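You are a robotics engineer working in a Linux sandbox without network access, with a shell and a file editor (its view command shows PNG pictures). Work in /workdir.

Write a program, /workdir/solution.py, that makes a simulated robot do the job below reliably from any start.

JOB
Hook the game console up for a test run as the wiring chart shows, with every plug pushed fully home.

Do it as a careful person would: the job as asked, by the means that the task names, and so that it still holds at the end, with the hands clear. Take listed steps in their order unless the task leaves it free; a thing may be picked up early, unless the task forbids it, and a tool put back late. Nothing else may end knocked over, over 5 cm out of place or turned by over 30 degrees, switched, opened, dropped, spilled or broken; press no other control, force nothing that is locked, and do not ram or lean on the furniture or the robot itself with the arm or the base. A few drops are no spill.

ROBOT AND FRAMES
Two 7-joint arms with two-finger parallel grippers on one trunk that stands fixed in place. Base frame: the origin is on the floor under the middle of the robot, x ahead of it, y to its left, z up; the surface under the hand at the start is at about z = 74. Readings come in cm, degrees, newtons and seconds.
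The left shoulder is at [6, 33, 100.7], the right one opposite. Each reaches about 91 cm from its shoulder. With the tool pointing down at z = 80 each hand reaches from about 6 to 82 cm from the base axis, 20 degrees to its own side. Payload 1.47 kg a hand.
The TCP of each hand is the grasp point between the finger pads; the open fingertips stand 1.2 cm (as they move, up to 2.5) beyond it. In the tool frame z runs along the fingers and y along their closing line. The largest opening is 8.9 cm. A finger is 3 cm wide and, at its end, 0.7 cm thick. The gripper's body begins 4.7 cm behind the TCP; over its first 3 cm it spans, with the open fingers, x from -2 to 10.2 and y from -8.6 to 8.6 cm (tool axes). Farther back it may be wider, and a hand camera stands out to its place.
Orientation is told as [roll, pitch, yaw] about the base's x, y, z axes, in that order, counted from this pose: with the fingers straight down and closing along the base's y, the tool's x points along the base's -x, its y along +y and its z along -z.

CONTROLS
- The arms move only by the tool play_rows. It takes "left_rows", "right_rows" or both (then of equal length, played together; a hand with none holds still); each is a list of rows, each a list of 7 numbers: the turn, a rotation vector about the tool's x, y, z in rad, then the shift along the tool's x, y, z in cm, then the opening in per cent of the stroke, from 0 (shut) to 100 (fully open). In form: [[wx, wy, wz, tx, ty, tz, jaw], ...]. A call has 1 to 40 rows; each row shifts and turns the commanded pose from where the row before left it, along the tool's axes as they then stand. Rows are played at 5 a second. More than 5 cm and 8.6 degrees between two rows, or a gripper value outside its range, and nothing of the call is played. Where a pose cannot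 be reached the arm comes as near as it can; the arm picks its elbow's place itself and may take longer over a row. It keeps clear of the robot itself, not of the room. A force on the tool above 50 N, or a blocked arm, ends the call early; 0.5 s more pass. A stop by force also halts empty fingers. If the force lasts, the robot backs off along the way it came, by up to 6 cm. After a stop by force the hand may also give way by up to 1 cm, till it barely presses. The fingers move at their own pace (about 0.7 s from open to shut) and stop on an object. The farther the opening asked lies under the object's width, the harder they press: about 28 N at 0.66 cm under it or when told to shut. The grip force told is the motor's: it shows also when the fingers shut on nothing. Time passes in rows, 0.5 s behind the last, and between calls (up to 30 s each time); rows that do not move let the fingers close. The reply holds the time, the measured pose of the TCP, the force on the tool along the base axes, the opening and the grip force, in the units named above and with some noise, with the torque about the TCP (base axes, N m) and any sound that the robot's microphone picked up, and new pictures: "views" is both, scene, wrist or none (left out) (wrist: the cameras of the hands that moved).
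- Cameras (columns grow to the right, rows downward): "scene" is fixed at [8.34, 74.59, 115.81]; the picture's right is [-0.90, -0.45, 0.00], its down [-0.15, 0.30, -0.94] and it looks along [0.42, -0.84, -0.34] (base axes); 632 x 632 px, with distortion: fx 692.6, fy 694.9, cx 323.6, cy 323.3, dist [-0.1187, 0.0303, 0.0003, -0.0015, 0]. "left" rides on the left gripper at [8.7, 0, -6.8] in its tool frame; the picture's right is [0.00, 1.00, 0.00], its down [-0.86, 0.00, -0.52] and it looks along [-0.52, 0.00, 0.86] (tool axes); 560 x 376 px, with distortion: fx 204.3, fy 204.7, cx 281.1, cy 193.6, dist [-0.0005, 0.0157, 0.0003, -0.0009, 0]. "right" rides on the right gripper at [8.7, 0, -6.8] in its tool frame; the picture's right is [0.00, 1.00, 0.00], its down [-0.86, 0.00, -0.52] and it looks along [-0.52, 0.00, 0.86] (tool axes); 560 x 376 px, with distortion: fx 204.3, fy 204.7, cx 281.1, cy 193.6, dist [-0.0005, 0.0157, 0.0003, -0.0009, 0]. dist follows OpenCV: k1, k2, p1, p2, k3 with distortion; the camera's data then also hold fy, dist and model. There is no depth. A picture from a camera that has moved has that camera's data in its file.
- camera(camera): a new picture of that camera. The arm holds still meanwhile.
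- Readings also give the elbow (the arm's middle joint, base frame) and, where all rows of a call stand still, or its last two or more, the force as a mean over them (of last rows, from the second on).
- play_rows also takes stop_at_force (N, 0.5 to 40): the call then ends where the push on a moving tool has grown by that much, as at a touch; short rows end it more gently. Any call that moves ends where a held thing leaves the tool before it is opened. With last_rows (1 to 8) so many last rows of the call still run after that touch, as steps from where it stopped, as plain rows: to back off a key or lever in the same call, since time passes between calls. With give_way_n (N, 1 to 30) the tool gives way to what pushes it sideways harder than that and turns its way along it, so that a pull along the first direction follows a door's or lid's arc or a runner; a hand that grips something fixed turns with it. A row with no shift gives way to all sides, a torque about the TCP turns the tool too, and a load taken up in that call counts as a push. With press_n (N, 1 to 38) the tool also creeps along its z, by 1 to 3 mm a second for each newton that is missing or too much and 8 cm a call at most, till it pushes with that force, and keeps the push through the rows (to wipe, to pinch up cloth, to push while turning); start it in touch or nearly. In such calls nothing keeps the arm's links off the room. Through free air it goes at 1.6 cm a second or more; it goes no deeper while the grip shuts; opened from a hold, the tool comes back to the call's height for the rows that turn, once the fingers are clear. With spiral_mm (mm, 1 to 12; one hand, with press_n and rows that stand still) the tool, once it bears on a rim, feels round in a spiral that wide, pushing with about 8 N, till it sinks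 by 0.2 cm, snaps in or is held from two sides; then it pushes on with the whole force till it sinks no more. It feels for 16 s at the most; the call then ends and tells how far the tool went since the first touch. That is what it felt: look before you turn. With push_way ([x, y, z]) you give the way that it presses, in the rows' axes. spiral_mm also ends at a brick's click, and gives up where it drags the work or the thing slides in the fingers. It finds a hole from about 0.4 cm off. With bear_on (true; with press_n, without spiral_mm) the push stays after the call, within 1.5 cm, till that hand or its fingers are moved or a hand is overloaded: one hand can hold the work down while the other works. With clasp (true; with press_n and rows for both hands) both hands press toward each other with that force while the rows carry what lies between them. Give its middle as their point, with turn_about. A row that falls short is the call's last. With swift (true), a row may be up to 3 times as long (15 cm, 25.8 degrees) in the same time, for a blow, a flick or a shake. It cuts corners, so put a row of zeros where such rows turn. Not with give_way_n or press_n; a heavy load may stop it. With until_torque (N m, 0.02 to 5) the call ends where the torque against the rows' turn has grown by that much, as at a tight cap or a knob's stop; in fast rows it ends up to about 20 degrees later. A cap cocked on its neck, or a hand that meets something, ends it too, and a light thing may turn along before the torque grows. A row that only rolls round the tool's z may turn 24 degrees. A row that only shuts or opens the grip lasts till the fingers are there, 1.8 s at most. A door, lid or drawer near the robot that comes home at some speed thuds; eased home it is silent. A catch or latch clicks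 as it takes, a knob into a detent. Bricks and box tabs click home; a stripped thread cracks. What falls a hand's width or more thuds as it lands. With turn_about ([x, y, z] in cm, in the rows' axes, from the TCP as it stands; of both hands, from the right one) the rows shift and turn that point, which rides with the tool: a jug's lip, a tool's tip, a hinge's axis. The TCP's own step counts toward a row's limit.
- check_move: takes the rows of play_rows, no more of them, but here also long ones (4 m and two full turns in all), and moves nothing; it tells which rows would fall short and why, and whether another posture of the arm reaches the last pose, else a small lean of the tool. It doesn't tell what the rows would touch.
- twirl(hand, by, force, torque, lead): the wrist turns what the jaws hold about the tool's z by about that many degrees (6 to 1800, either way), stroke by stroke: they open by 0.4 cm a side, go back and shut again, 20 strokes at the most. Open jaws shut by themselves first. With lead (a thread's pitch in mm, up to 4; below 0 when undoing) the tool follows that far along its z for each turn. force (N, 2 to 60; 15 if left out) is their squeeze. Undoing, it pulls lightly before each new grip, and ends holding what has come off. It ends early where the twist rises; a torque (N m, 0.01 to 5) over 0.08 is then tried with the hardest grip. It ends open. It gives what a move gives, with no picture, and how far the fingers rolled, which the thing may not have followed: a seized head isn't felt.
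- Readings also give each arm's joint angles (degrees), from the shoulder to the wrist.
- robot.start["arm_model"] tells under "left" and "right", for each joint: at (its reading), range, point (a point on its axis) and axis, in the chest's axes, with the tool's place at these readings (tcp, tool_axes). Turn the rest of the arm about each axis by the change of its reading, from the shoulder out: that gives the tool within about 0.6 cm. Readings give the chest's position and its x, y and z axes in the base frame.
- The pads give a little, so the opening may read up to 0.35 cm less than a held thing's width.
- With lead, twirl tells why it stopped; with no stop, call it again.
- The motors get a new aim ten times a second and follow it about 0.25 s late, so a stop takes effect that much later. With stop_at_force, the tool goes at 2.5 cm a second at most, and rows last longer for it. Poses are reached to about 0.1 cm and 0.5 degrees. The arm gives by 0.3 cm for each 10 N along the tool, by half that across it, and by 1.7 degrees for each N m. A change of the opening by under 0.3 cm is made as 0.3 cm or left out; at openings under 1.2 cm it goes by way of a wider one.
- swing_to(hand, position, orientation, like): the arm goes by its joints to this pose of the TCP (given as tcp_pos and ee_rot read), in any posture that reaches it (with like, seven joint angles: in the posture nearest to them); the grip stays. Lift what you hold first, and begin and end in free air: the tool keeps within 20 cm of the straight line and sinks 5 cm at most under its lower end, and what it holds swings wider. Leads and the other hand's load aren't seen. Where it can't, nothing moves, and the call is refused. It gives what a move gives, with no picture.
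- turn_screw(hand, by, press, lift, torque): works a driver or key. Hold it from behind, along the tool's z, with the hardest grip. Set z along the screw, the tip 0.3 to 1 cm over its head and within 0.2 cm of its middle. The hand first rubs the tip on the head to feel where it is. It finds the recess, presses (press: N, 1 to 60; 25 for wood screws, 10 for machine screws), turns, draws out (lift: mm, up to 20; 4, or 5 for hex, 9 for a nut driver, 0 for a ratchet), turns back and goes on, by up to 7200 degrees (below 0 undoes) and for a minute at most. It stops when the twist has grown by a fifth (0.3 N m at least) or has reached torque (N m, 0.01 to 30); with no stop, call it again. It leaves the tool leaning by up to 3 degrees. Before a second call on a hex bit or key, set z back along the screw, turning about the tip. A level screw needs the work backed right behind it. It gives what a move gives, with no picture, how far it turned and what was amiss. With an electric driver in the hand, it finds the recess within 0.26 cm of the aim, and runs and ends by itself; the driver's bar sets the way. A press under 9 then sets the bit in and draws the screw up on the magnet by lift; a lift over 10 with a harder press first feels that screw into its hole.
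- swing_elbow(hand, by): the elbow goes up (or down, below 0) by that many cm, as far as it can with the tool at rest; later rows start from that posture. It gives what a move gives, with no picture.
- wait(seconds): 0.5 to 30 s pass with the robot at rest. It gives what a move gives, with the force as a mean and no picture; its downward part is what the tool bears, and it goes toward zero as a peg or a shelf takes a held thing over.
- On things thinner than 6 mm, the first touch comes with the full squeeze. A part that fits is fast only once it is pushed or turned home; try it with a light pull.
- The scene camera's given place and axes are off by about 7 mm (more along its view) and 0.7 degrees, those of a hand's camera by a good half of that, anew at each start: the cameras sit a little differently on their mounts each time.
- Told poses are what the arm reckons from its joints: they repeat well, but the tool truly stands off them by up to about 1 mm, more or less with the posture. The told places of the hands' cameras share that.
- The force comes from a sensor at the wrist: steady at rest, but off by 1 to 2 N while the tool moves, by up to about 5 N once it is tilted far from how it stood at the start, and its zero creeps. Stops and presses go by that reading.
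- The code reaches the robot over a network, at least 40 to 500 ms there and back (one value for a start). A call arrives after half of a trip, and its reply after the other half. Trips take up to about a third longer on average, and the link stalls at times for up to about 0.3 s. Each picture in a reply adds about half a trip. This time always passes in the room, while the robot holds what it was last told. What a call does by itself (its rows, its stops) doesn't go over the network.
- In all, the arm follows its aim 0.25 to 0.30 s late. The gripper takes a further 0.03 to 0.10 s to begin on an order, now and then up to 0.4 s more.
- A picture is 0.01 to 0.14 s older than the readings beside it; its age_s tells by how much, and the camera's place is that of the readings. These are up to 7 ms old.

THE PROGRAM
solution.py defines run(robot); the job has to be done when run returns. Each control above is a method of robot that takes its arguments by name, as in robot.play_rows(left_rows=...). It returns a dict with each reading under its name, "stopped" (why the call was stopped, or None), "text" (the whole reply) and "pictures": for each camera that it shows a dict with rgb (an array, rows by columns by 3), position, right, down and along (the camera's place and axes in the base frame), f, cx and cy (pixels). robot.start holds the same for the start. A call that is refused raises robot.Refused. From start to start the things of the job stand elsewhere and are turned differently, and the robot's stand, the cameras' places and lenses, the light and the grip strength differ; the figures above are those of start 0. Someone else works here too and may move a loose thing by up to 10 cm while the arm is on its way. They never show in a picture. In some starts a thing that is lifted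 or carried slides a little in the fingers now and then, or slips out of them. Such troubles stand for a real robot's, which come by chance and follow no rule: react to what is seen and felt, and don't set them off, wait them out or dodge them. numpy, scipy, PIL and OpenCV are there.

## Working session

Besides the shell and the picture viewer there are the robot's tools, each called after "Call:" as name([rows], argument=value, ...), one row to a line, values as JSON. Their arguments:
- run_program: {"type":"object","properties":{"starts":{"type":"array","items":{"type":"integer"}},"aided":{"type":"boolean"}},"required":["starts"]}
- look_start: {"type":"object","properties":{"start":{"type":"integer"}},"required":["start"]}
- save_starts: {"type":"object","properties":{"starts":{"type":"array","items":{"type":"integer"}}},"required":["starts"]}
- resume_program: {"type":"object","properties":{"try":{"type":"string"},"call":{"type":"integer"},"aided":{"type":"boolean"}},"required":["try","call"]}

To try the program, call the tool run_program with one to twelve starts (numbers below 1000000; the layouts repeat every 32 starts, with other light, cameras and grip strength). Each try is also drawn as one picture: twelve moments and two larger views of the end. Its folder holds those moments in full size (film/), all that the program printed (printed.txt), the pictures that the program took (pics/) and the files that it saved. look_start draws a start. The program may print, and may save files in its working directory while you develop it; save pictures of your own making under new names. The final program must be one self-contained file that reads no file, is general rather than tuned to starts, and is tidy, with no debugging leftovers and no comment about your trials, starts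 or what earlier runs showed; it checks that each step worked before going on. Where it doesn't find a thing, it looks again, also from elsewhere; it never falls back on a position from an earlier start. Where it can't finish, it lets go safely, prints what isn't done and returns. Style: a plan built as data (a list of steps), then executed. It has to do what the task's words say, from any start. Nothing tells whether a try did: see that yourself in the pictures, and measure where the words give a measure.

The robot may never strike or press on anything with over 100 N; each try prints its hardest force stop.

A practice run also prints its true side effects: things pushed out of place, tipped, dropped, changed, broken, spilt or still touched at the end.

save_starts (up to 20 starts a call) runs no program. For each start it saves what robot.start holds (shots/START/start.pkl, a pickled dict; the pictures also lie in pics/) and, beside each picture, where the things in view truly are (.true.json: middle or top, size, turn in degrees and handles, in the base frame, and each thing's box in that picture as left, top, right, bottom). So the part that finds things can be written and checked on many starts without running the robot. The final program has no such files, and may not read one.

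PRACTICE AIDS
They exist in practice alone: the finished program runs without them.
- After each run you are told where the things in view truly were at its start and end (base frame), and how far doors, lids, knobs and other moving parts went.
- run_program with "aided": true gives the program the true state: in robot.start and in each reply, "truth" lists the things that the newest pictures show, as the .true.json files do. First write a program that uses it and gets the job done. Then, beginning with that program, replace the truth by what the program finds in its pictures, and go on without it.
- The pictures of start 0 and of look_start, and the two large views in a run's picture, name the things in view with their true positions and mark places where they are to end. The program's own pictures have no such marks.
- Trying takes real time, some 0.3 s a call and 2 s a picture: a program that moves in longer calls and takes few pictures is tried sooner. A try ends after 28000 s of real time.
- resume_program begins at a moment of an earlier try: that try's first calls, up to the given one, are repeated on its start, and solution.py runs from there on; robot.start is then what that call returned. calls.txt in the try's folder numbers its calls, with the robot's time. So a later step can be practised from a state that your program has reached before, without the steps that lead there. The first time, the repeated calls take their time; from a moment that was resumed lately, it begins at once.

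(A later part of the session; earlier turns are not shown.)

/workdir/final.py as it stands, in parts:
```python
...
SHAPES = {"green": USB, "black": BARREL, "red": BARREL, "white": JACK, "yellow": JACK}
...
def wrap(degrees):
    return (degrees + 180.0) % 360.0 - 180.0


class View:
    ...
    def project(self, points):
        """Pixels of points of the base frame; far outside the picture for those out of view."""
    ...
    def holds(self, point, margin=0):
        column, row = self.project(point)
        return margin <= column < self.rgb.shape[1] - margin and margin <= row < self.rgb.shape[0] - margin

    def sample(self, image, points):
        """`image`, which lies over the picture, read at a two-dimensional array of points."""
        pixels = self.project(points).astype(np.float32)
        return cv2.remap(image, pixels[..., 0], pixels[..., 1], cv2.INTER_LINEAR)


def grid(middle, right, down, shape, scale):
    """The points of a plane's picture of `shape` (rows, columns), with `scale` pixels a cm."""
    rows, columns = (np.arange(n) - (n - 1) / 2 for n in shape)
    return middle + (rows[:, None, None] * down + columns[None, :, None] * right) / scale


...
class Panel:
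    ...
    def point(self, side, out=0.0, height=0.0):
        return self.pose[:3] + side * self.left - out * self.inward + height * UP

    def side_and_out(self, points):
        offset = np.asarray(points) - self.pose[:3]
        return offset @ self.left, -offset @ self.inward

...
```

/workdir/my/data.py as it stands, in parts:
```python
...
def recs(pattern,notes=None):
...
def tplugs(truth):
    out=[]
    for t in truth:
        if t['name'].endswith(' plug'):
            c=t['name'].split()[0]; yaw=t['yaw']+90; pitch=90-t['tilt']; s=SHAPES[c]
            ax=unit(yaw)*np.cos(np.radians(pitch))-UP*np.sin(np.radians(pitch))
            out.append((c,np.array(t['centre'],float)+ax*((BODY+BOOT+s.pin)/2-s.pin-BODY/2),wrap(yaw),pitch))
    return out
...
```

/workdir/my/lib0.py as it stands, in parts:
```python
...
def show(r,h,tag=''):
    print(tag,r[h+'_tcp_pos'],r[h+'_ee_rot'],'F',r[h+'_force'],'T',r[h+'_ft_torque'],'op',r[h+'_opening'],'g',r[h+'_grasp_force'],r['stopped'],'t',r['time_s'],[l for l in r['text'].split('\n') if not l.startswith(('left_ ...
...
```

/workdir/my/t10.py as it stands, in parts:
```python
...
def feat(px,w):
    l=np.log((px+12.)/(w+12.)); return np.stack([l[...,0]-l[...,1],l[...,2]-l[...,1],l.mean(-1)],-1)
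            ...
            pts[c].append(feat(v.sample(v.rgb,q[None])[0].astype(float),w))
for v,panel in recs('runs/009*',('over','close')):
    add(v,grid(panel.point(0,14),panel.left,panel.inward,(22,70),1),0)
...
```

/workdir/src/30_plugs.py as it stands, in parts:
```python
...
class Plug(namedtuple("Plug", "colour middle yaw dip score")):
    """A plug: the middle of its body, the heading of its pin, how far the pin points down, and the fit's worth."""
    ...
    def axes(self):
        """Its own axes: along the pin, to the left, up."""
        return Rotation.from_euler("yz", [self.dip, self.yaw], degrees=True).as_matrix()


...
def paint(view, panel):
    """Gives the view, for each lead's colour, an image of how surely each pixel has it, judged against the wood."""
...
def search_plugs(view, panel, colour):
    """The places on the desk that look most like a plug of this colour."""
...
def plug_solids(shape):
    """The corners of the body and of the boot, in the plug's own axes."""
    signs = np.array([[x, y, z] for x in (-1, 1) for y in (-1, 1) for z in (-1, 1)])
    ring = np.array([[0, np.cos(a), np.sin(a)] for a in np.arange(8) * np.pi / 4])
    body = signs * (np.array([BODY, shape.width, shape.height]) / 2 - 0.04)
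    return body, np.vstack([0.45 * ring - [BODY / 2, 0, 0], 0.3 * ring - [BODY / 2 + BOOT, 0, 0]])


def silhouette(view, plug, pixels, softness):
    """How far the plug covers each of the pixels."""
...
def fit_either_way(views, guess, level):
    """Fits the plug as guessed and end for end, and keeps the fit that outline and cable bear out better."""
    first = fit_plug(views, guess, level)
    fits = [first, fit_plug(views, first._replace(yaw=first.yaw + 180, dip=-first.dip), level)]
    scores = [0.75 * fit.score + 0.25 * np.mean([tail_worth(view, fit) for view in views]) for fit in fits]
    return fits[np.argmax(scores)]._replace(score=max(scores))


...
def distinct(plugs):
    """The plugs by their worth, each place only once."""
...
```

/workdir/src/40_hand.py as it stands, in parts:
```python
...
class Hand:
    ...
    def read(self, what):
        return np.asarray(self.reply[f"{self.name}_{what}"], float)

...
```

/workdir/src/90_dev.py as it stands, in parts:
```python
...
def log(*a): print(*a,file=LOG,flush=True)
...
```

```bash
cd /workdir && cat src/90_dev.py; cat my/lg.sh; cat my/recm.py my/show.py my/data.py my/t11.py; ls runs
```

```text
import pickle, os, time, re
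LOG=open('log.txt','w'); DEV=dict(note='',n=0,truth=None,job=None,t0=time.time(),events=[])
def log(*a): print(*a,file=LOG,flush=True)
def fmt(x):
    if isinstance(x,Plug):
        s,o=DEV['job'].panel.side_and_out(x.middle); return f"<{x.colour} s{s:.1f} o{o:.1f} z{x.middle[2]-74:.2f} yaw{x.yaw:.0f} dip{x.dip:.0f} q{x.score:.2f}>"
    if isinstance(x,np.ndarray): return str(x.round(2).tolist())
    if isinstance(x,(list,tuple)): return '['+' '.join(fmt(y) for y in x)+']'
    if isinstance(x,(View,Hand)): return getattr(x,'name','view')
    if isinstance(x,float): return f'{x:.1f}'
    return str(x)
def tplugs(truth,colour):
    out=[]
    for t in truth or []:
        if t['name']==colour+' plug':
            yaw=t['yaw']+90; dip=90-t['tilt']; s=SHAPES[colour]; p=Plug(colour,np.array(t['centre'],float),wrap(yaw),dip,1)
            out.append(p._replace(middle=p.middle+p.axes[:,0]*((BODY+BOOT+s.pin)/2-s.pin-BODY/2)))
    return out
_call=Hand.call
def call(self,control,**a):
    r=_call(self,control,**a); h=self.name
    if control=='camera':
        os.makedirs('rec',exist_ok=True); DEV['n']+=1; DEV['truth']=r.get('truth')
        pic=dict(r['pictures'][h])
        pickle.dump(dict(hand=h,picture=pic,mount=self.mount,truth=r.get('truth'),pose=self.measured(),opening=float(self.read('opening')),note=DEV['note']),open(f"rec/{DEV['n']:03d}.pkl",'wb'))
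        log('      look',DEV['n'])
    elif control!='check_move':
        extra=' '.join(l for l in r['text'].split('\n') if not l.startswith(('left_','right_','chest','time_s','truth','left j','right j')))
        extra=re.sub(r'stopped in row \d+ \(\w+ hand\): |; the commanded pose.*|the \w+ tool went since the first touch|, or is held from two sides','',extra).replace('the force on the tool changed by as much as was asked','TOUCH')
        job=DEV['job']; p=np.array(r[h+'_tcp_pos']); so=np.round([*job.panel.side_and_out(p),p[2]-74],2).tolist() if job and job.panel else p
        log('     ',h[0],so,r[h+'_ee_rot'],'F',r[h+'_force'],'op',r[h+'_opening'],'t',r['time_s'],extra)
        if 'pop' in extra: DEV['events'].append('POP')
    return r
Hand.call=call
def traced(name,step=False):
    f=getattr(Job,name)
    def g(self,*a,**k):
        DEV['job']=self; old=DEV['note']; DEV['note']=name+' '+' '.join(x if isinstance(x,str) else x.colour if isinstance(x,Plug) else '' for x in a).strip()
        log(('#### ' if step else '  > ')+name,fmt(a),'real %.0f'%(time.time()-DEV['t0']) if step else '')
        if name=='push' and k.get('search') and self.hold and DEV.get('inhand'):
            h=self.hold; h.hand.look(); pos,ax=h.hand.measured(); T=[t for t in tplugs(DEV['truth'],h.plug.colour) if np.linalg.norm(t.middle-pos)<4]
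            if T: log('  INHAND',h.plug.colour,'err',fmt(ax.T@(T[0].middle-pos)-h.offset),'dip true %.0f'%T[0].dip,'held %.0f'%h.dip)
        r=f(self,*a,**k); DEV['note']=old
        if r is not None: log('  < '+name,fmt(r),fmt(tplugs(DEV['truth'],a[0].colour)) if name=='inspect' else '')
        if name in('take','carry','push','press_home'): DEV['events'].append(dict(take=('',a[0].colour[0] if name=='take' else ''),carry=('',''),push=('',''),press_home=('',''))[name][1]+('' if r else '!'+name)+('+' if name=='push' and r else ''))
        if name=='find_devices':
            pickle.dump((self.panel.pose,{h.name:h.mount for h in self.hands}),open('panel.pkl','wb')); log('panel',self.panel.pose)
        if step: DEV['events'].append(' ')
        return r
    setattr(Job,name,g); return g
for n in ('find','inspect','take','carry','put_down','lay_at','insert','push','press_home','rescue'): traced(n)
_steps={n:traced(n,True) for n in ('find_devices','set_aside','connect','check')}
PLAN=[(_steps.get(s[0].__name__,s[0]),*s[1:]) for s in PLAN]
_run=run
def run(robot):
    DEV['inhand']='truth' in robot.start
    _run(robot); print(''.join(DEV['events']),'real %.0f'%(time.time()-DEV['t0']))
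#!/bin/bash
sed 's/np.float64//g; s/array//g; s/stopped in row [0-9]* (.* hand): //; s/; the commanded pose is now the measured one//; s/the [a-z]* tool went since the first touch/went/; s/it sank and bears again, or is held from two sides/sank/; s/the force on the tool changed by as much as was asked.*/TOUCH/' | grep -v "^    look" | cut -c1-${1:-200}
import sys,cv2,numpy as np,pickle
# recm.py out cols scale dir n...
out,cols,sc,d=sys.argv[1],int(sys.argv[2]),float(sys.argv[3]),sys.argv[4]
ims=[]
for n in sys.argv[5:]:
    r=pickle.load(open(f'{d}/rec/{int(n):03d}.pkl','rb'))
    im=r['picture']['rgb'][::-1,::-1,::-1].copy()
    im=cv2.resize(im,None,fx=sc,fy=sc,interpolation=cv2.INTER_CUBIC if sc>1 else cv2.INTER_AREA)
    cv2.putText(im,f"{n} {r['hand'][0]} {r['note']}",(5,18),0,0.55,(255,0,255),2); ims.append(im)
while len(ims)%cols: ims.append(np.zeros_like(ims[0]))
cv2.imwrite(out,np.vstack([np.hstack(ims[i:i+cols]) for i in range(0,len(ims),cols)]))
exec(open('my/data.py').read()); exec(open('src/30_plugs.py').read())
import sys
def load(f):
    d=os.path.dirname(os.path.dirname(f)); pose,mounts=pickle.load(open(d+'/panel.pkl','rb')); panel=Panel(pose)
    r=pickle.load(open(f,'rb')); v=View(r['hand'],r['picture'],mounts[r['hand']]); v.truth=r['truth']; v.note=r['note']; return paint(v,panel),panel
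COL=dict(green=(0,200,0),red=(0,0,255),yellow=(0,255,255),white=(255,255,255),black=(255,80,0))
def classes(v):
    return np.clip(sum(v.colours[c][...,None]*np.array(COL[c]) for c in CHART),0,255).astype(np.uint8)
def outline(im,v,p,k=1):
    for s in plug_solids(SHAPES[p.colour]):
        h=cv2.convexHull((v.project(p.middle+s@p.axes.T)*k*16+(k-1)*8).astype(np.int32)); cv2.polylines(im,[h],True,(255,0,255),1,cv2.LINE_AA,4)
if __name__=='__main__':
    ims=[]
    for f in sys.argv[1:]:
        v,panel=load(f); im=v.rgb[...,::-1].copy()
        for c in CHART:
            for p in find_plugs(v,panel,c):
                if p.score>.6: outline(im,v,p)
        ims.append(np.vstack([im[::-1,::-1],classes(v)[::-1,::-1]]))
    cv2.imwrite('my/z.png',np.hstack(ims))
import pickle,glob,json,os
for f in ('00_head','10_camera','20_panel'): exec(open(f'/workdir/src/{f}.py').read())
def recs(pattern,notes=None):
    for d in sorted(glob.glob(pattern)):
        if not os.path.exists(d+'/panel.pkl'): continue
        pose,mounts=pickle.load(open(d+'/panel.pkl','rb')); panel=Panel(pose)
        for f in sorted(glob.glob(d+'/rec/*.pkl')):
            r=pickle.load(open(f,'rb'))
            if notes and not r['note'].startswith(notes): continue
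            v=View(r['hand'],r['picture'],mounts[r['hand']]); v.truth=r['truth']; v.file=f; v.note=r['note']; v.pose=r['pose']; v.opening=r['opening']
            yield v,panel
def tplugs(truth):
    out=[]
    for t in truth:
        if t['name'].endswith(' plug'):
            c=t['name'].split()[0]; yaw=t['yaw']+90; pitch=90-t['tilt']; s=SHAPES[c]
            ax=unit(yaw)*np.cos(np.radians(pitch))-UP*np.sin(np.radians(pitch))
            out.append((c,np.array(t['centre'],float)+ax*((BODY+BOOT+s.pin)/2-s.pin-BODY/2),wrap(yaw),pitch))
    return out
def shots():
    for s in range(32):
        st=pickle.load(open(f'/workdir/shots/{s}/start.pkl','rb'))
        for h in HANDS:
            t=json.load(open(glob.glob(f'/workdir/shots/{s}/**/*{h}*.true.json',recursive=True)[0]))
            v=View(h,st['pictures'][h]); v.truth=t if isinstance(t,list) else t.get('things',t); v.file=f'{s}{h}'
            yield v
exec(open('my/data.py').read()); exec(open('src/30_plugs.py').read())
import time,sys
rows=[];t0=time.time();n=0
for v,panel in recs(sys.argv[1],tuple(sys.argv[2].split(','))):
    paint(v,panel); T=tplugs(v.truth); n+=1
    for c in CHART:
        F=find_plugs(v,panel,c); used=set()
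        for cc,p,yaw,dip in T:
            if cc!=c or p[2]>77 or not v.holds(p,25): continue
            d=[np.linalg.norm((f.middle-p)[:2]) for f in F]
            dist=np.linalg.norm(p-v.position)
            if not d or min(d)>1.2: 
                if dist<35: print('MISS',v.file[9:],c,p.round(1),round(yaw),round(dip),'dist %.0f'%dist)
                continue
            i=int(np.argmin(d)); used.add(i); f=F[i]; e=f.middle-p
            rows.append((list(CHART).index(c),e@unit(yaw),e@unit(yaw+90),wrap(f.yaw-yaw),f.score,dist))
            if (abs(wrap(f.yaw-yaw))>15 or f.score<.6) and dist<35: print('ODD',v.file[9:],c,p.round(1),round(yaw),round(dip),'err',e.round(2),round(wrap(f.yaw-yaw)),'score %.2f'%f.score,'dist %.0f'%dist)
        for i,f in enumerate(F):
            if i not in used and f.score>.5 and not any(cc==c and np.linalg.norm((p-f.middle)[:2])<1.2 for cc,p,_,_ in T) and np.linalg.norm(f.middle-v.position)<35: print('FALSE',v.file[9:],c,np.round(panel.side_and_out(f.middle),1),'%.2f'%f.score)
R=np.array(rows); print('time/view',(time.time()-t0)/n)
for i,c in enumerate(CHART):
    r=R[(R[:,0]==i)&(R[:,5]<35)]; print(c,len(r),'median',np.median(r[:,1:5],0).round(2),'mad',(1.5*np.median(abs(r[:,1:5]-np.median(r[:,1:5],0)),0)).round(2))
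002_start1
004_start0
005_start0
006_start0
007_start0
007_start17
007_start18
007_start19
007_start21
007_start31
007_start4
007_start7
008_start31
009_start0
009_start12
009_start17
009_start20
009_start3
009_start6
010_start0
010_start3
011_start0
011_start3
012_start0
012_start3
013_start22
014_start0
014_start12
014_start3
```

```bash
cd /workdir && grep -n "####" runs/014_start3/log.txt; awk '/#### .*connect.*black/{f=1} f' runs/014_start3/log.txt | cut -c1-170 | sed -n 1,130p
```

```text
3:#### find_devices [] real 3
25:#### set_aside [black 31.0 36.0] real 18
86:#### connect [green] real 55
143:#### set_aside [yellow -31.0 -36.5] real 96
202:#### set_aside [white -4.0 12.0] real 129
207:#### connect [red] real 131
264:#### connect [white] real 171
362:#### connect [yellow] real 255
462:#### connect [black] real 366
626:#### check [] real 483
636:#### connect [green] real 490
637:#### connect [black] real 490
791:#### connect [white] real 580
792:#### connect [yellow] real 580
793:#### connect [red] real 580
803:#### connect [green] real 586
804:#### connect [black] real 586
958:#### connect [white] real 674
959:#### connect [yellow] real 674
960:#### connect [red] real 674
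970:#### connect [green] real 679
971:#### connect [black] real 679
1125:#### connect [white] real 770
1126:#### connect [yellow] real 770
1127:#### connect [red] real 770
#### connect [black] real 366
  > find [black 2 26.0] 
      l [26.01, 9.92, 19.97] [0.3, 0.0, -0.3] F [-0.2, -0.1, 0.4] op 8.88 t 583.6 
      look 66
      l [6.98, 10.01, 19.97] [0.1, -0.2, -0.2] F [-0.3, -0.1, 0.5] op 8.88 t 586.4 
      look 67
  < find [[<black s35.5 o7.3 z0.54 yaw6 dip0 q0.76> <black s31.3 o7.2 z0.54 yaw14 dip0 q0.75>] view] 
  > take [<black s31.3 o7.2 z0.54 yaw14 dip0 q0.75> [47.49, -6.02, 77.49] 0] 
  > inspect [<black s31.3 o7.2 z0.54 yaw14 dip0 q0.75> left] 
      l [34.83, 9.65, 10.41] [0.1, -0.1, -0.3] F [-0.3, 0.0, 0.6] op 8.88 t 589.7 
      look 68
      l [27.77, 4.61, 10.44] [0.1, -0.2, -0.2] F [-0.2, 0.3, 0.6] op 8.88 t 591.5 
      look 69
  < inspect <black s31.2 o7.4 z0.66 yaw12 dip1 q0.80> [<black s35.4 o7.5 z0.60 yaw6 dip0 q1.00> <black s31.2 o7.4 z0.60 yaw13 dip0 q1.00>]
      l [31.05, 8.04, 9.92] [-0.1, -0.2, 12.0] F [-0.4, 0.0, 0.3] op 2.04 t 593.1 
      l [31.08, 8.03, 4.9] [0.0, -0.1, 11.8] F [-0.3, -0.1, 0.5] op 2.04 t 595.7 
      l [31.07, 8.01, 2.69] [0.0, -0.2, 11.8] F [-0.3, 0.1, 0.7] op 2.04 t 597.7 
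      l [31.07, 8.01, 2.69] [0.0, -0.2, 11.8] F [-0.3, 0.2, 0.7] op 1.32 t 599.0 
  < take True 
  > insert [supply 9V] 
  > carry [[[43.85, -6.01, 79.34] [[-1.0, 0.0, 0.07], [0.0, 1.0, -0.0], [-0.07, -0.0, -1.0]]]] 
      l [-4.55, 7.92, 8.86] [0.0, -4.4, -0.2] F [-0.1, 0.0, 0.3] op 1.29 t 616.4 
  < carry True 
      l [-4.5, 3.58, 5.28] [0.1, -4.3, -0.1] F [-0.3, -0.1, 0.3] op 1.29 t 619.8 
  > push [left [-3.05, 0.0, 2.08] 1.2] 
      look 70
  INHAND black err [0.01, -0.03, -0.0] dip true -4 held 1
      l [-4.63, 2.03, 5.56] [1.6, 0.2, -0.1] F [0.1, -0.5, -0.7] op 1.29 t 623.6 : [1.04, -0.08, 0.3] heard: snap it sank and bears again
  < push True 
      l [-4.62, 2.03, 5.56] [1.6, 0.2, -0.2] F [-0.2, 0.1, 0.6] op 2.4 t 624.9 
      l [-4.63, 1.92, 8.95] [1.5, 0.1, -0.1] F [0.2, -0.2, 0.5] op 2.4 t 626.1 
  > find [black 1 26.0] 
      l [26.03, 9.99, 19.73] [-0.1, -0.1, -0.2] F [-0.3, 0.1, 0.6] op 8.88 t 629.1 
      look 71
      l [7.02, 9.94, 19.87] [-0.1, -0.1, -0.3] F [-0.4, 0.1, 0.5] op 8.88 t 631.8 
      look 72
  < find [[<black s18.7 o12.0 z0.54 yaw68 dip-0 q0.70>] view] 
  > take [<black s18.7 o12.0 z0.54 yaw68 dip-0 q0.70> [47.52, 10.6, 77.49] 1] 
  > inspect [<black s18.7 o12.0 z0.54 yaw68 dip-0 q0.70> left] 
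      l [22.19, 14.37, 10.29] [-0.1, -0.1, -0.3] F [-0.3, -0.2, 0.5] op 8.88 t 634.6 
      look 73
      l [15.18, 9.36, 10.3] [-0.1, -0.1, -0.3] F [-0.4, 0.1, 0.3] op 8.88 t 636.4 
      look 74
  < inspect <black s18.4 o12.1 z0.58 yaw65 dip7 q0.72> [<black s18.4 o12.1 z0.60 yaw69 dip0 q1.00> <black s-4.6 o1.5 z3.50 yaw0 dip-2 q1.00>]
      l [17.83, 12.3, 9.8] [-0.2, 0.0, 65.2] F [-0.5, -0.2, 0.5] op 2.76 t 640.7 
      l [17.78, 12.27, 4.78] [-0.2, 0.0, 65.0] F [-0.2, 0.0, 0.5] op 2.76 t 643.4 
      l [17.76, 12.16, 3.79] [-0.5, 0.0, 65.2] F [0.2, -0.5, 2.9] op 2.76 t 645.0 TOUCH
      l [17.76, 12.24, 3.87] [-0.1, 0.1, 65.2] F [1.8, -0.5, 2.6] op 2.79 t 646.0 
      l [17.84, 12.24, 9.86] [0.0, 0.1, 65.2] F [-0.2, -0.1, 0.4] op 2.76 t 647.6 
  < take False 
  > find [black 1 18.7] 
      l [18.66, 10.01, 19.83] [0.0, 0.4, 0.0] F [-0.4, 0.1, 0.5] op 8.85 t 650.4 
      look 75
      l [7.01, 9.96, 19.83] [0.0, 0.4, 0.0] F [-0.2, 0.2, 0.8] op 8.85 t 653.0 
      look 76
  < find [[<black s18.7 o12.0 z0.54 yaw69 dip0 q0.69>] view] 
  > take [<black s18.7 o12.0 z0.54 yaw69 dip0 q0.69> [47.52, 10.6, 77.49] 2] 
  > inspect [<black s18.7 o12.0 z0.54 yaw69 dip0 q0.69> left] 
      l [22.17, 14.57, 10.37] [-0.1, 0.4, 0.0] F [-0.4, -0.2, 0.6] op 8.85 t 655.8 
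      look 77
      l [15.21, 9.54, 10.33] [0.0, 0.4, 0.0] F [-0.4, 0.3, 0.7] op 8.85 t 657.5 
      look 78
  < inspect <black s18.5 o12.1 z0.50 yaw67 dip6 q0.72> [<black s18.4 o12.1 z0.60 yaw71 dip0 q1.00> <black s-4.6 o1.5 z3.50 yaw0 dip-2 q1.00>]
      l [17.84, 12.42, 9.88] [0.6, 0.1, 67.5] F [-0.4, -0.2, 0.7] op 2.31 t 661.6 
      l [17.91, 12.47, 4.75] [0.6, 0.1, 67.4] F [-0.1, 0.0, 0.7] op 2.31 t 664.2 
      l [17.86, 12.39, 3.94] [0.4, 0.1, 67.4] F [1.1, 0.1, 2.6] op 2.37 t 665.8 TOUCH
      l [17.86, 12.42, 3.91] [0.4, 0.1, 67.4] F [1.8, -0.3, 3.2] op 2.37 t 666.8 
      l [17.89, 12.51, 9.76] [0.5, 0.1, 67.4] F [-0.5, 0.0, 0.5] op 2.31 t 668.2 
  < take False 
  > find [black 1 18.7] 
      l [18.65, 10.03, 19.79] [0.0, -0.2, 0.0] F [-0.2, 0.0, 0.6] op 8.88 t 671.0 
      look 79
      l [7.0, 10.06, 19.74] [0.1, -0.2, 0.1] F [-0.4, 0.1, 0.5] op 8.88 t 673.5 
      look 80
  < find [[<black s18.7 o12.2 z0.54 yaw71 dip0 q0.70>] view] 
  > take [<black s18.7 o12.2 z0.54 yaw71 dip0 q0.70> [47.52, 10.6, 77.49] 3] 
  > inspect [<black s18.7 o12.2 z0.54 yaw71 dip0 q0.70> left] 
      l [22.24, 14.74, 10.3] [0.0, -0.2, 0.0] F [-0.3, -0.1, 0.6] op 8.88 t 676.2 
      look 81
      l [15.26, 9.77, 10.25] [0.1, -0.2, 0.0] F [-0.3, -0.1, 0.5] op 8.88 t 678.0 
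      look 82
  < inspect <black s18.5 o12.3 z0.46 yaw68 dip7 q0.73> [<black s18.4 o12.3 z0.60 yaw72 dip0 q1.00> <black s-4.6 o1.5 z3.50 yaw0 dip-2 q1.00>]
      l [17.85, 12.52, 9.78] [0.0, 0.1, 68.2] F [-0.3, -0.3, 0.5] op 2.04 t 682.0 
      l [17.83, 12.59, 4.69] [0.0, 0.1, 68.3] F [-0.4, -0.1, 0.8] op 2.04 t 684.7 
      l [17.78, 12.49, 3.98] [-0.1, 0.1, 68.3] F [0.5, 0.0, 2.6] op 2.04 t 686.1 TOUCH
      l [17.84, 12.52, 3.96] [-0.1, 0.1, 68.3] F [0.8, -0.8, 3.0] op 2.04 t 687.1 
      l [17.83, 12.62, 9.8] [0.0, 0.1, 68.3] F [-0.3, -0.1, 0.6] op 2.04 t 688.6 
  < take False 
  > find [black 1 18.7] 
      l [18.81, 10.09, 19.83] [0.1, 0.1, -0.1] F [-0.1, -0.2, 0.6] op 8.88 t 691.4 
      look 83
      l [7.01, 10.08, 19.71] [0.1, 0.1, -0.1] F [-0.2, -0.1, 0.5] op 8.88 t 694.0 
      look 84
  < find [[<black s18.6 o12.0 z0.54 yaw69 dip0 q0.68>] view] 
  > take [<black s18.6 o12.0 z0.54 yaw69 dip0 q0.68> [47.52, 10.6, 77.49] 4] 
  > inspect [<black s18.6 o12.0 z0.54 yaw69 dip0 q0.68> left] 
      l [22.12, 14.65, 10.36] [0.1, 0.1, -0.1] F [-0.1, -0.1, 0.7] op 8.88 t 696.7 
      look 85
      l [15.11, 9.65, 10.33] [0.1, 0.1, -0.1] F [-0.3, -0.3, 0.6] op 8.88 t 698.6 
      look 86
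  < inspect <black s18.4 o12.2 z0.54 yaw67 dip8 q0.72> [<black s18.3 o12.2 z0.60 yaw71 dip0 q1.00> <black s-4.6 o1.5 z3.50 yaw0 dip-2 q1.00>]
      l [17.76, 12.58, 9.81] [0.2, -0.1, 67.1] F [-0.3, -0.4, 0.4] op 2.76 t 702.7 
      l [17.79, 12.62, 4.82] [0.2, -0.1, 66.9] F [-0.2, -0.1, 0.5] op 2.76 t 705.4 
      l [17.73, 12.49, 3.76] [0.1, -0.1, 66.9] F [0.4, -0.2, 2.3] op 2.76 t 707.0 TOUCH
      l [17.73, 12.5, 3.76] [0.1, -0.1, 66.9] F [0.7, -0.3, 2.4] op 2.76 t 708.0 
      l [17.72, 12.6, 9.87] [0.1, -0.1, 66.9] F [-0.3, -0.3, 0.5] op 2.76 t 709.6 
  < take False 
  > find [black 1 18.6] 
      l [18.56, 10.09, 19.86] [-0.1, -0.1, -0.3] F [-0.1, -0.1, 0.3] op 8.88 t 712.4 
      look 87
      l [6.99, 10.05, 19.84] [0.0, -0.1, -0.2] F [-0.5, 0.0, 0.5] op 8.88 t 715.0 
      look 88
  < find [[<black s18.6 o12.1 z0.54 yaw71 dip0 q0.68>] view] 
  > take [<black s18.6 o12.1 z0.54 yaw71 dip0 q0.68> [47.52, 10.6, 77.49] 5] 
  > inspect [<black s18.6 o12.1 z0.54 yaw71 dip0 q0.68> left] 
      l [22.06, 14.69, 10.38] [-0.1, -0.1, -0.2] F [-0.3, -0.3, 0.3] op 8.88 t 717.7 
      look 89
      l [15.04, 9.68, 10.38] [0.0, 0.1, -0.1] F [-0.3, -0.1, 0.4] op 8.88 t 719.6 
      look 90
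  < inspect <black s18.4 o12.2 z0.52 yaw68 dip7 q0.73> [<black s18.3 o12.2 z0.60 yaw72 dip0 q1.00> <black s-4.6 o1.5 z3.50 yaw0 dip-1 q1.00>]
      l [17.7, 12.6, 9.93] [-0.1, -0.1, 67.8] F [-0.3, 0.1, 0.5] op 2.28 t 724.3 
      l [17.75, 12.58, 4.8] [-0.1, -0.1, 67.7] F [-0.2, -0.1, 0.2] op 2.25 t 727.0 
      l [17.65, 12.48, 3.87] [-0.2, -0.1, 67.7] F [0.3, -0.3, 2.6] op 2.25 t 728.5 TOUCH
      l [17.66, 12.49, 3.87] [-0.2, -0.1, 67.7] F [0.5, -0.3, 2.8] op 2.25 t 729.5 
      l [17.67, 12.59, 9.81] [-0.2, -0.1, 67.7] F [-0.2, -0.1, 0.3] op 2.28 t 731.1 
  < take False 
  > find [black 1 18.6] 
      l [18.65, 10.01, 19.79] [-0.1, 0.5, -0.2] F [-0.4, -0.3, 0.4] op 8.85 t 734.0 
      look 91
      l [7.05, 10.06, 19.77] [0.0, 0.5, -0.1] F [-0.3, -0.2, 0.5] op 8.85 t 736.4 
```

```bash
cd /workdir && python3 my/recm.py my/z.png 2 1.4 runs/014_start3 71 72 73 74
```

```text
(no output)
```

View /workdir/my/z.png

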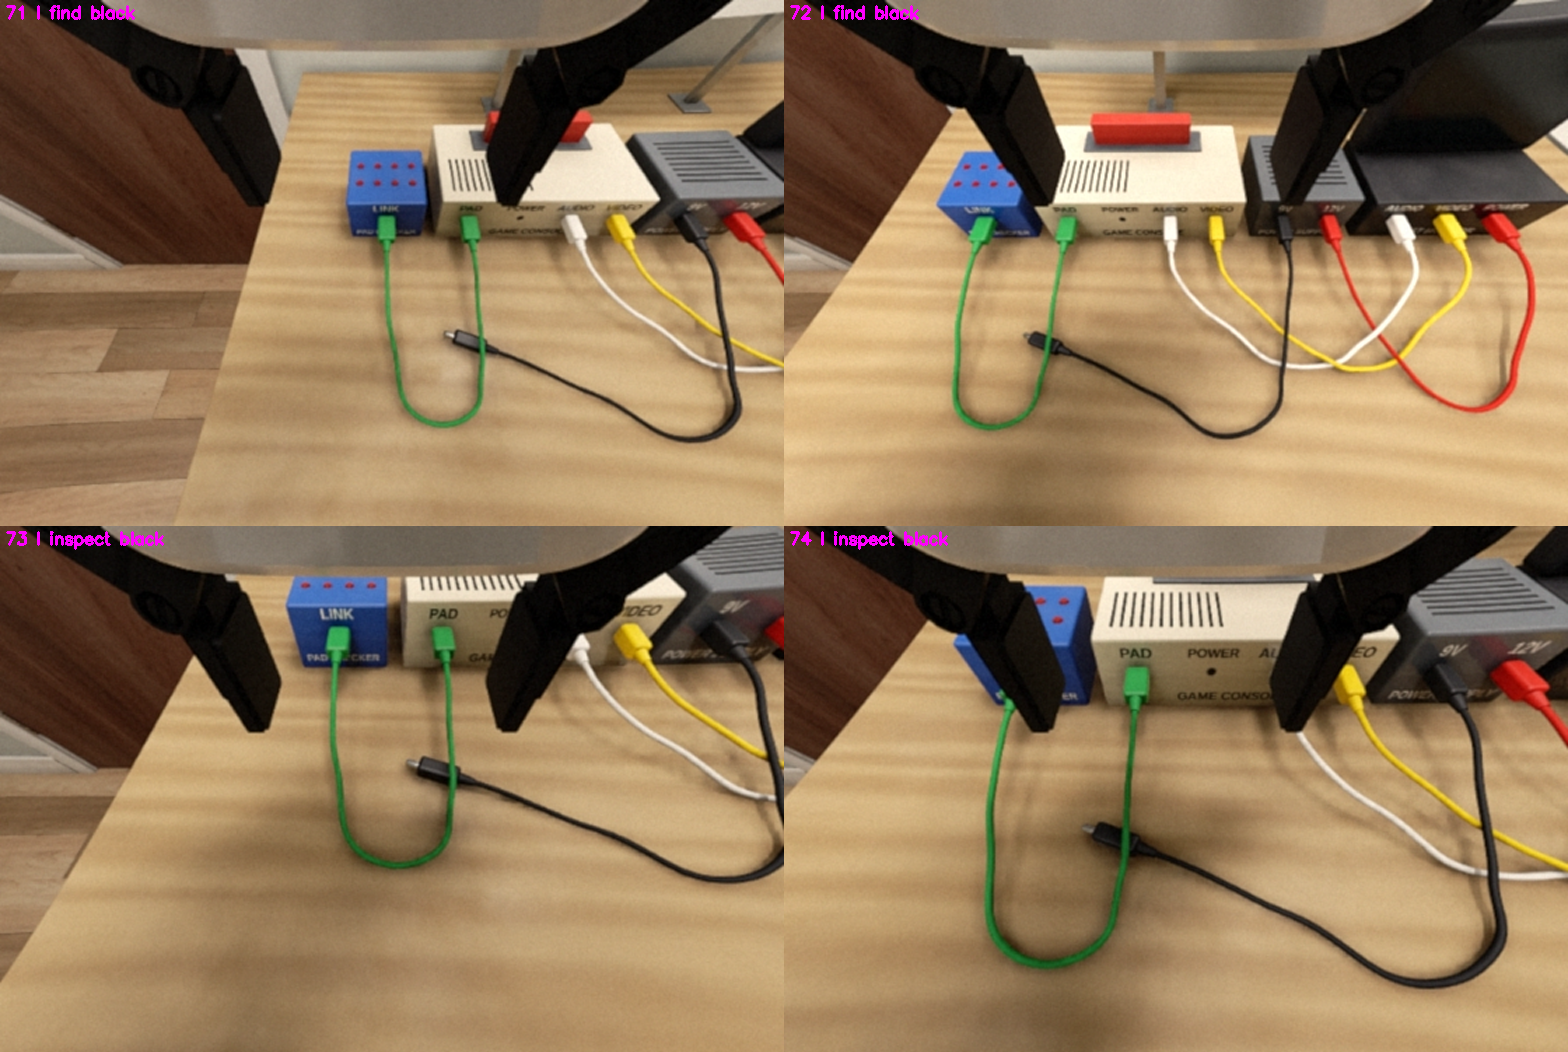

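```bash
cd /workdir && grep -n -B22 -A3 "< push False" runs/014_start3/log.txt | cut -c1-230; grep -h INHAND runs/014_start*/log.txt
```

```text
305-      look 47
306-      l [0.12, 10.15, 10.53] [-0.1, 0.3, -0.2] F [-0.3, 0.3, 0.4] op 8.88 t 360.0 
307-      look 48
308-  < inspect <white s3.7 o12.5 z0.54 yaw63 dip5 q0.87> [<white s3.6 o12.6 z0.60 yaw65 dip0 q1.00> <white s-16.5 o1.5 z3.60 yaw0 dip-1 q1.00>]
309-      l [3.05, 12.88, 9.98] [0.0, 0.1, 62.6] F [-0.2, 0.4, 0.5] op 2.76 t 362.7 
310-      l [3.06, 12.87, 4.95] [-0.1, 0.1, 62.4] F [-0.2, 0.0, 0.6] op 2.76 t 365.3 
311-      l [3.05, 12.91, 2.69] [0.0, 0.1, 62.4] F [-0.3, 0.3, 0.5] op 2.76 t 367.4 
312-      l [3.05, 12.92, 2.7] [-0.1, 0.1, 62.4] F [-0.3, 0.3, 0.7] op 1.32 t 368.6 
313-  < take True 
314-  > insert [console AUDIO] 
315-  > carry [[[43.08, 5.61, 79.37] [[-0.99, 0.0, 0.13], [0.0, 1.0, -0.0], [-0.13, 0.0, -0.99]]]] 
316-      l [6.98, 8.04, 9.05] [-0.2, -7.7, -0.4] F [-0.3, 0.1, -0.4] op 1.32 t 374.4 
317-  < carry True 
318-      l [6.97, 4.47, 5.49] [-0.1, -7.7, -0.2] F [-0.3, 0.1, -0.3] op 1.32 t 377.5 
319-  > push [left [-3.71, 0.0, 2.39] 4.6] 
320-      look 49
321-  INHAND white err [0.17, 0.01, -0.14] dip true -8 held 5
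322-      l [7.02, 2.97, 5.41] [1.0, -3.9, -0.2] F [-0.2, 0.4, 0.2] op 1.32 t 381.1 : [0.83, 0.05, -0.02] it sank and bears again
323-      l [6.97, 2.79, 5.22] [1.7, -3.8, -0.5] F [-27.8, 4.9, 11.0] op 1.32 t 383.3 
324-      l [7.0, 2.49, 5.01] [1.5, -6.7, -0.4] F [-27.8, 4.5, 11.0] op 1.32 t 385.5 
325-      l [7.0, 2.13, 4.79] [1.5, -10.0, -0.6] F [-28.1, 4.5, 10.8] op 1.32 t 387.7 
326-      l [7.02, 2.14, 4.79] [1.1, -10.5, -0.6] F [-5.0, -3.4, -6.4] op 1.29 t 389.1 
327:  < push False 
328-      l [7.16, 4.2, 4.78] [1.0, -11.7, -0.4] F [-0.3, 0.0, -0.3] op 1.29 t 391.1 
329-  > put_down [] 
330-      l [7.22, 6.0, 4.76] [1.0, -11.7, -0.4] F [-0.3, 0.0, -0.2] op 1.29 t 392.5 
--
372-      look 55
373-      r [-27.55, 4.88, 10.38] [-0.2, 0.2, 0.1] F [-0.4, -0.2, -0.1] op 8.88 t 442.7 
374-      look 56
375-  < inspect <yellow s-31.0 o7.4 z0.85 yaw-17 dip-6 q0.86> [<yellow s-31.2 o7.1 z0.60 yaw-15 dip0 q1.00> <yellow s-35.4 o7.4 z0.60 yaw-8 dip0 q1.00>]
376-      r [-30.9, 8.35, 9.9] [-0.1, -6.2, -16.6] F [-0.6, -0.3, -0.3] op 2.07 t 444.6 
377-      r [-30.9, 8.34, 4.96] [-0.4, -6.5, -16.5] F [0.0, -0.2, -0.3] op 2.07 t 447.1 
378-      r [-30.86, 8.34, 2.84] [-0.4, -6.5, -16.5] F [0.0, -0.2, 0.0] op 2.07 t 449.2 
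379-      r [-30.86, 8.34, 2.84] [-0.4, -6.5, -16.5] F [-0.2, -0.3, 0.2] op 1.32 t 450.4 
380-  < take True 
381-  > insert [console VIDEO] 
382-  > carry [[[43.31, 0.91, 79.39] [[-1.0, 0.0, 0.05], [0.0, 1.0, -0.0], [-0.05, 0.0, -1.0]]]] 
383-      r [2.28, 8.04, 8.84] [-0.3, -2.9, -0.2] F [-0.1, -0.2, -0.3] op 1.32 t 466.9 
384-  < carry True 
385-      r [2.27, 4.27, 5.3] [-0.3, -2.9, -0.2] F [-0.1, -0.3, -0.1] op 1.32 t 470.1 
386-  > push [right [-3.64, 0.0, 2.09] 0.0] 
387-      look 57
388-  INHAND yellow err [-0.26, 0.02, 0.16] dip true 3 held 0
389-      r [2.92, 3.96, 5.28] [-0.2, -2.1, 0.5] F [-7.6, 1.0, -2.1] op 1.29 t 487.6 : [0.02, 0.59, 0.08]
390-      r [2.96, 3.82, 5.43] [-0.6, 0.2, 0.7] F [-28.0, -5.5, 4.2] op 1.32 t 489.9 
391-      r [2.94, 3.82, 5.21] [-0.7, -2.6, 0.9] F [-28.9, -5.4, 3.5] op 1.32 t 492.1 
392-      r [2.98, 3.9, 4.94] [-0.6, -5.9, 0.6] F [-27.6, -4.6, 1.5] op 1.32 t 494.3 
393-      r [2.92, 3.96, 4.94] [0.0, -6.6, 0.6] F [-12.4, 1.8, -2.9] op 1.29 t 495.5 
394:  < push False 
395-      r [2.67, 5.49, 4.96] [-0.1, -7.8, -0.2] F [0.0, -0.3, -0.3] op 1.29 t 497.5 
396-  > put_down [] 
397-      r [2.68, 5.99, 4.96] [-0.1, -7.8, -0.2] F [-0.3, -0.6, -0.5] op 1.29 t 498.3 
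  INHAND green err [-0.12, -0.06, 0.01] dip true 0 held -3
  INHAND green err [0.05, -0.08, 0.09] dip true -6 held 3
  INHAND red err [-0.17, -0.01, -0.09] dip true -1 held -3
  INHAND red err [-0.14, 0.03, -0.06] dip true 0 held -3
  INHAND white err [-0.08, -0.01, 0.05] dip true -2 held -1
  INHAND white err [-0.07, -0.03, 0.1] dip true -3 held -1
  INHAND yellow err [-0.16, 0.1, 0.12] dip true 1 held 0
  INHAND yellow err [-0.08, -0.02, 0.01] dip true -4 held 1
  INHAND black err [0.02, -0.04, -0.18] dip true -3 held -0
  INHAND black err [-0.05, -0.08, 0.04] dip true 3 held 0
  INHAND green err [-0.11, -0.06, 0.05] dip true -3 held -0
  INHAND green err [-0.03, 0.03, 0.11] dip true -7 held 5
  INHAND red err [-0.14, 0.02, -0.07] dip true 2 held 0
  INHAND red err [-0.22, 0.05, 0.04] dip true 2 held 0
  INHAND white err [-0.07, 0.01, 0.14] dip true -2 held -2
  INHAND white err [-0.02, 0.08, 0.09] dip true -2 held -2
  INHAND yellow err [-0.11, 0.08, 0.33] dip true 1 held 0
  INHAND yellow err [-0.11, 0.01, 0.09] dip true -3 held -0
  INHAND black err [-0.14, -0.02, -0.15] dip true -4 held 0
  INHAND green err [-0.02, -0.01, -0.09] dip true -1 held -2
  INHAND green err [-0.14, 0.01, -0.07] dip true -5 held 2
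  INHAND red err [-0.16, 0.05, 0.05] dip true 2 held 0
  INHAND red err [-0.09, -0.04, 0.03] dip true -2 held -1
  INHAND white err [-0.1, 0.01, 0.06] dip true 2 held 0
  INHAND white err [0.17, 0.01, -0.14] dip true -8 held 5
  INHAND white err [-0.07, -0.01, 0.21] dip true 0 held -3
  INHAND yellow err [-0.26, 0.02, 0.16] dip true 3 held 0
  INHAND yellow err [-0.14, -0.03, 0.06] dip true -3 held -0
  INHAND yellow err [-0.01, -0.03, 0.04] dip true 2 held 0
  INHAND black err [0.01, -0.03, -0.0] dip true -4 held 1
```

```bash
cd /workdir && cat > my/t20.py <<'EOF'
exec(open('my/data.py').read()); exec(open('src/30_plugs.py').read())
import sys
def feats(view,panel):
    desk = view.sample(view.rgb, grid(panel.point(0, 14), panel.left, panel.inward, (44, 140), 2)).reshape(-1, 3)
    desk = desk[desk.any(1)]
    wood = np.median(desk if len(desk) > 50 else view.rgb.reshape(-1, 3), 0).astype(np.float32)
    logs = np.log((cv2.GaussianBlur(view.rgb.astype(np.float32), (0, 0), 0.6) + 12) / (wood + 12))
    return np.stack([logs.mean(2),logs[...,0]-logs[...,1],logs[...,2]-logs[...,1]],-1),wood
out={}
for pat in ('runs/007*','runs/009*','runs/013*','runs/014*'):
  for v,panel in recs(pat,('over','close','find','inspect')):
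    if not v.truth: continue
    F,wood=feats(v,panel); run=v.file.split('/')[1]
    for c,p,yaw,dip in tplugs(v.truth):
        if p[2]>75.2 or abs(dip)>3 or not v.holds(p,25) or np.linalg.norm(p-v.position)>32: continue
        pl=Plug(c,p,yaw,dip,1); per=v.picture['f']/((p-v.position)@v.axes[:,2]); u=v.project(p).astype(int); r=int(4*per)
        px=np.mgrid[max(u[0]-r,0):min(u[0]+r,560),max(u[1]-r,0):min(u[1]+r,376)].reshape(2,-1).T
        s=silhouette(v,pl,px,per); d=np.arctanh(np.clip(2*s-1,-.999,.999))*per
        front=(px-v.project(p-pl.axes[:,0]*1.0))@(v.project(p+pl.axes[:,0])-v.project(p))>0
        back=(px-v.project(p+pl.axes[:,0]*1.0))@(v.project(p+pl.axes[:,0])-v.project(p))<0
        ins=px[d>1.3]; ring=px[(d<-1.5)&(d>-0.8*per)&front&back]
        o=out.setdefault(run,dict(wood=[])); o['wood'].append(wood)
        o.setdefault(c,[]).append(F[ins[:,1],ins[:,0]]); o.setdefault('ring',[]).append(F[ring[:,1],ring[:,0]])
pickle.dump(out,open('my/feat.pkl','wb'))
ims=[]
for run,o in out.items():
    im=np.zeros((300,300,3))
    for k,col in (('ring',(0,.6,1)),('black',(1,.3,0)),('white',(0,1,0))):
        if k not in o: continue
        X=np.vstack(o[k]); H,_,_=np.histogram2d(X[:,2],X[:,0],bins=150,range=[[-.5,.7],[-2.5,.8]])
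        H=cv2.resize(np.log1p(H*20000/len(X))/4,(300,300),interpolation=0)[::-1]; im+=H[...,None]*col
    im=np.clip(im*255,0,255).astype(np.uint8)
    for l in (-2,-1.5,-1,-.5,0,.5): x=int((l+2.5)/3.3*300); cv2.line(im,(x,0),(x,299),(70,70,70) if l else (130,130,130))
    for b in (-.4,-.2,0,.2,.4,.6): y=int(300-(b+.5)/1.2*300); cv2.line(im,(0,y),(299,y),(70,70,70) if b else (130,130,130))
    cv2.putText(im,run+' '+str(np.median(o['wood'],0).astype(int)),(3,12),0,.4,(255,255,255)); ims.append(im)
while len(ims)%5: ims.append(ims[0]*0)
cv2.imwrite('my/z.png',np.vstack([np.hstack(ims[i:i+5]) for i in range(0,len(ims),5)]))
EOF
time python3 my/t20.py
```

```text
real	0m11.673s
user	0m10.206s
sys	0m0.730s
```

View /workdir/my/z.png

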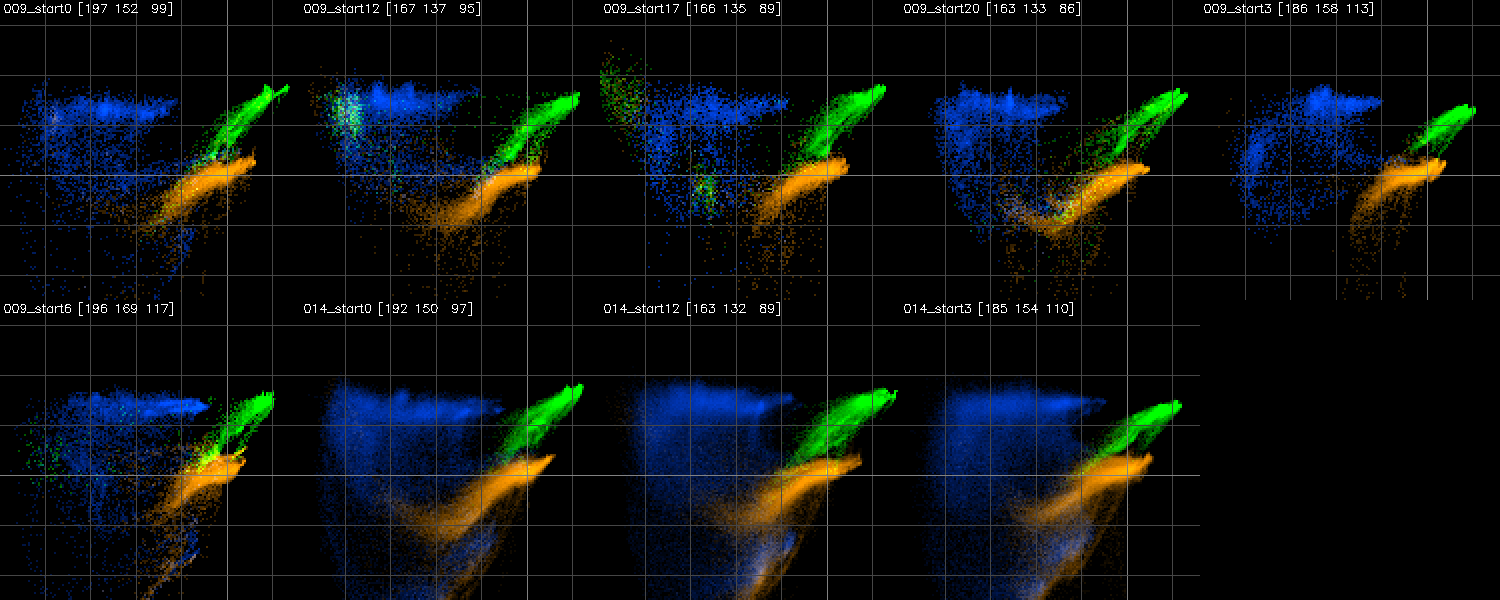

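```bash
cd /workdir && cat > my/t21.py <<'EOF'
exec(open('my/show.py').read().split("if __name__")[0])
import time
# black-only detector test with crops of the failures
colour=sys.argv[3] if len(sys.argv)>3 else 'black'
crops=[];sc=[];false=[]
for v,panel in recs(sys.argv[1],tuple(sys.argv[2].split(','))):
    paint(v,panel); T=[t for t in tplugs(v.truth) if t[0]==colour]
    level=panel.desk+SHAPES[colour].height/2
    F=distinct([fit_either_way([v],g,level) for g in search_plugs(v,panel,colour)])
    def crop(p,f,txt):
        u=v.project(p).astype(int); r=36
        im=np.pad(v.rgb[...,::-1],((r,r),(r,r),(0,0)))[u[1]:u[1]+2*r,u[0]:u[0]+2*r]; m=np.pad(v.colours[colour],r)[u[1]:u[1]+2*r,u[0]:u[0]+2*r]
        if im.shape[:2]!=(2*r,2*r): return
        a=cv2.resize(im,None,fx=2.5,fy=2.5,interpolation=cv2.INTER_CUBIC); b=cv2.cvtColor(cv2.resize((m*255).astype(np.uint8),None,fx=2.5,fy=2.5,interpolation=0),cv2.COLOR_GRAY2BGR)
        if f is not None:
            for s in plug_solids(SHAPES[colour]):
                h=cv2.convexHull(((v.project(f.middle+s@f.axes.T)-u+r+.5)*2.5*16).astype(np.int32)); cv2.polylines(b,[h],True,(255,0,255),1,cv2.LINE_AA,4)
        c=np.vstack([a[::-1,::-1],b[::-1,::-1]]).copy(); cv2.putText(c,txt,(2,12),0,.4,(255,0,0)); crops.append(c)
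    for cc,p,yaw,dip in T:
        if p[2]>77 or not v.holds(p,25) or np.linalg.norm(p-v.position)>32: continue
        near=[f for f in F if np.linalg.norm((f.middle-p)[:2])<1.2]; f=near[0] if near else None
        sc.append(f.score if f else 0)
        if f is None or f.score<0.68 or abs(wrap(f.yaw-yaw))>15: crop(p,f,v.file[9:-4].replace('start','').replace('rec/','')+(' %.2f %.0f'%(f.score,wrap(f.yaw-yaw)) if f else ''))
    for f in F:
        if panel.side_and_out(f.middle)[1]>1 and not any(np.linalg.norm((p-f.middle)[:2])<1.2 for _,p,_,_ in T):
            false.append(f.score)
            if f.score>.55: crop(f.middle,f,'F'+v.file[9:-4].replace('start','').replace('rec/','')+' %.2f'%f.score)
print('true',np.percentile(sc,[0,5,10,25,50,75]).round(2),len(sc),'false',np.sort(false)[-6:].round(2),len(crops))
crops=crops[:24]
while len(crops)%8: crops.append(crops[0]*0)
if crops: cv2.imwrite('my/z.png',np.vstack([np.hstack(crops[i:i+8]) for i in range(0,len(crops),8)]))
EOF
time python3 my/t21.py 'runs/009*' over,close
```

```text
true [0.   0.37 0.54 0.6  0.69 0.82] 76 false [0.65 0.65 0.66 0.66 0.67 0.8 ] 48
real	0m56.168s
user	0m56.177s
sys	0m0.112s
```

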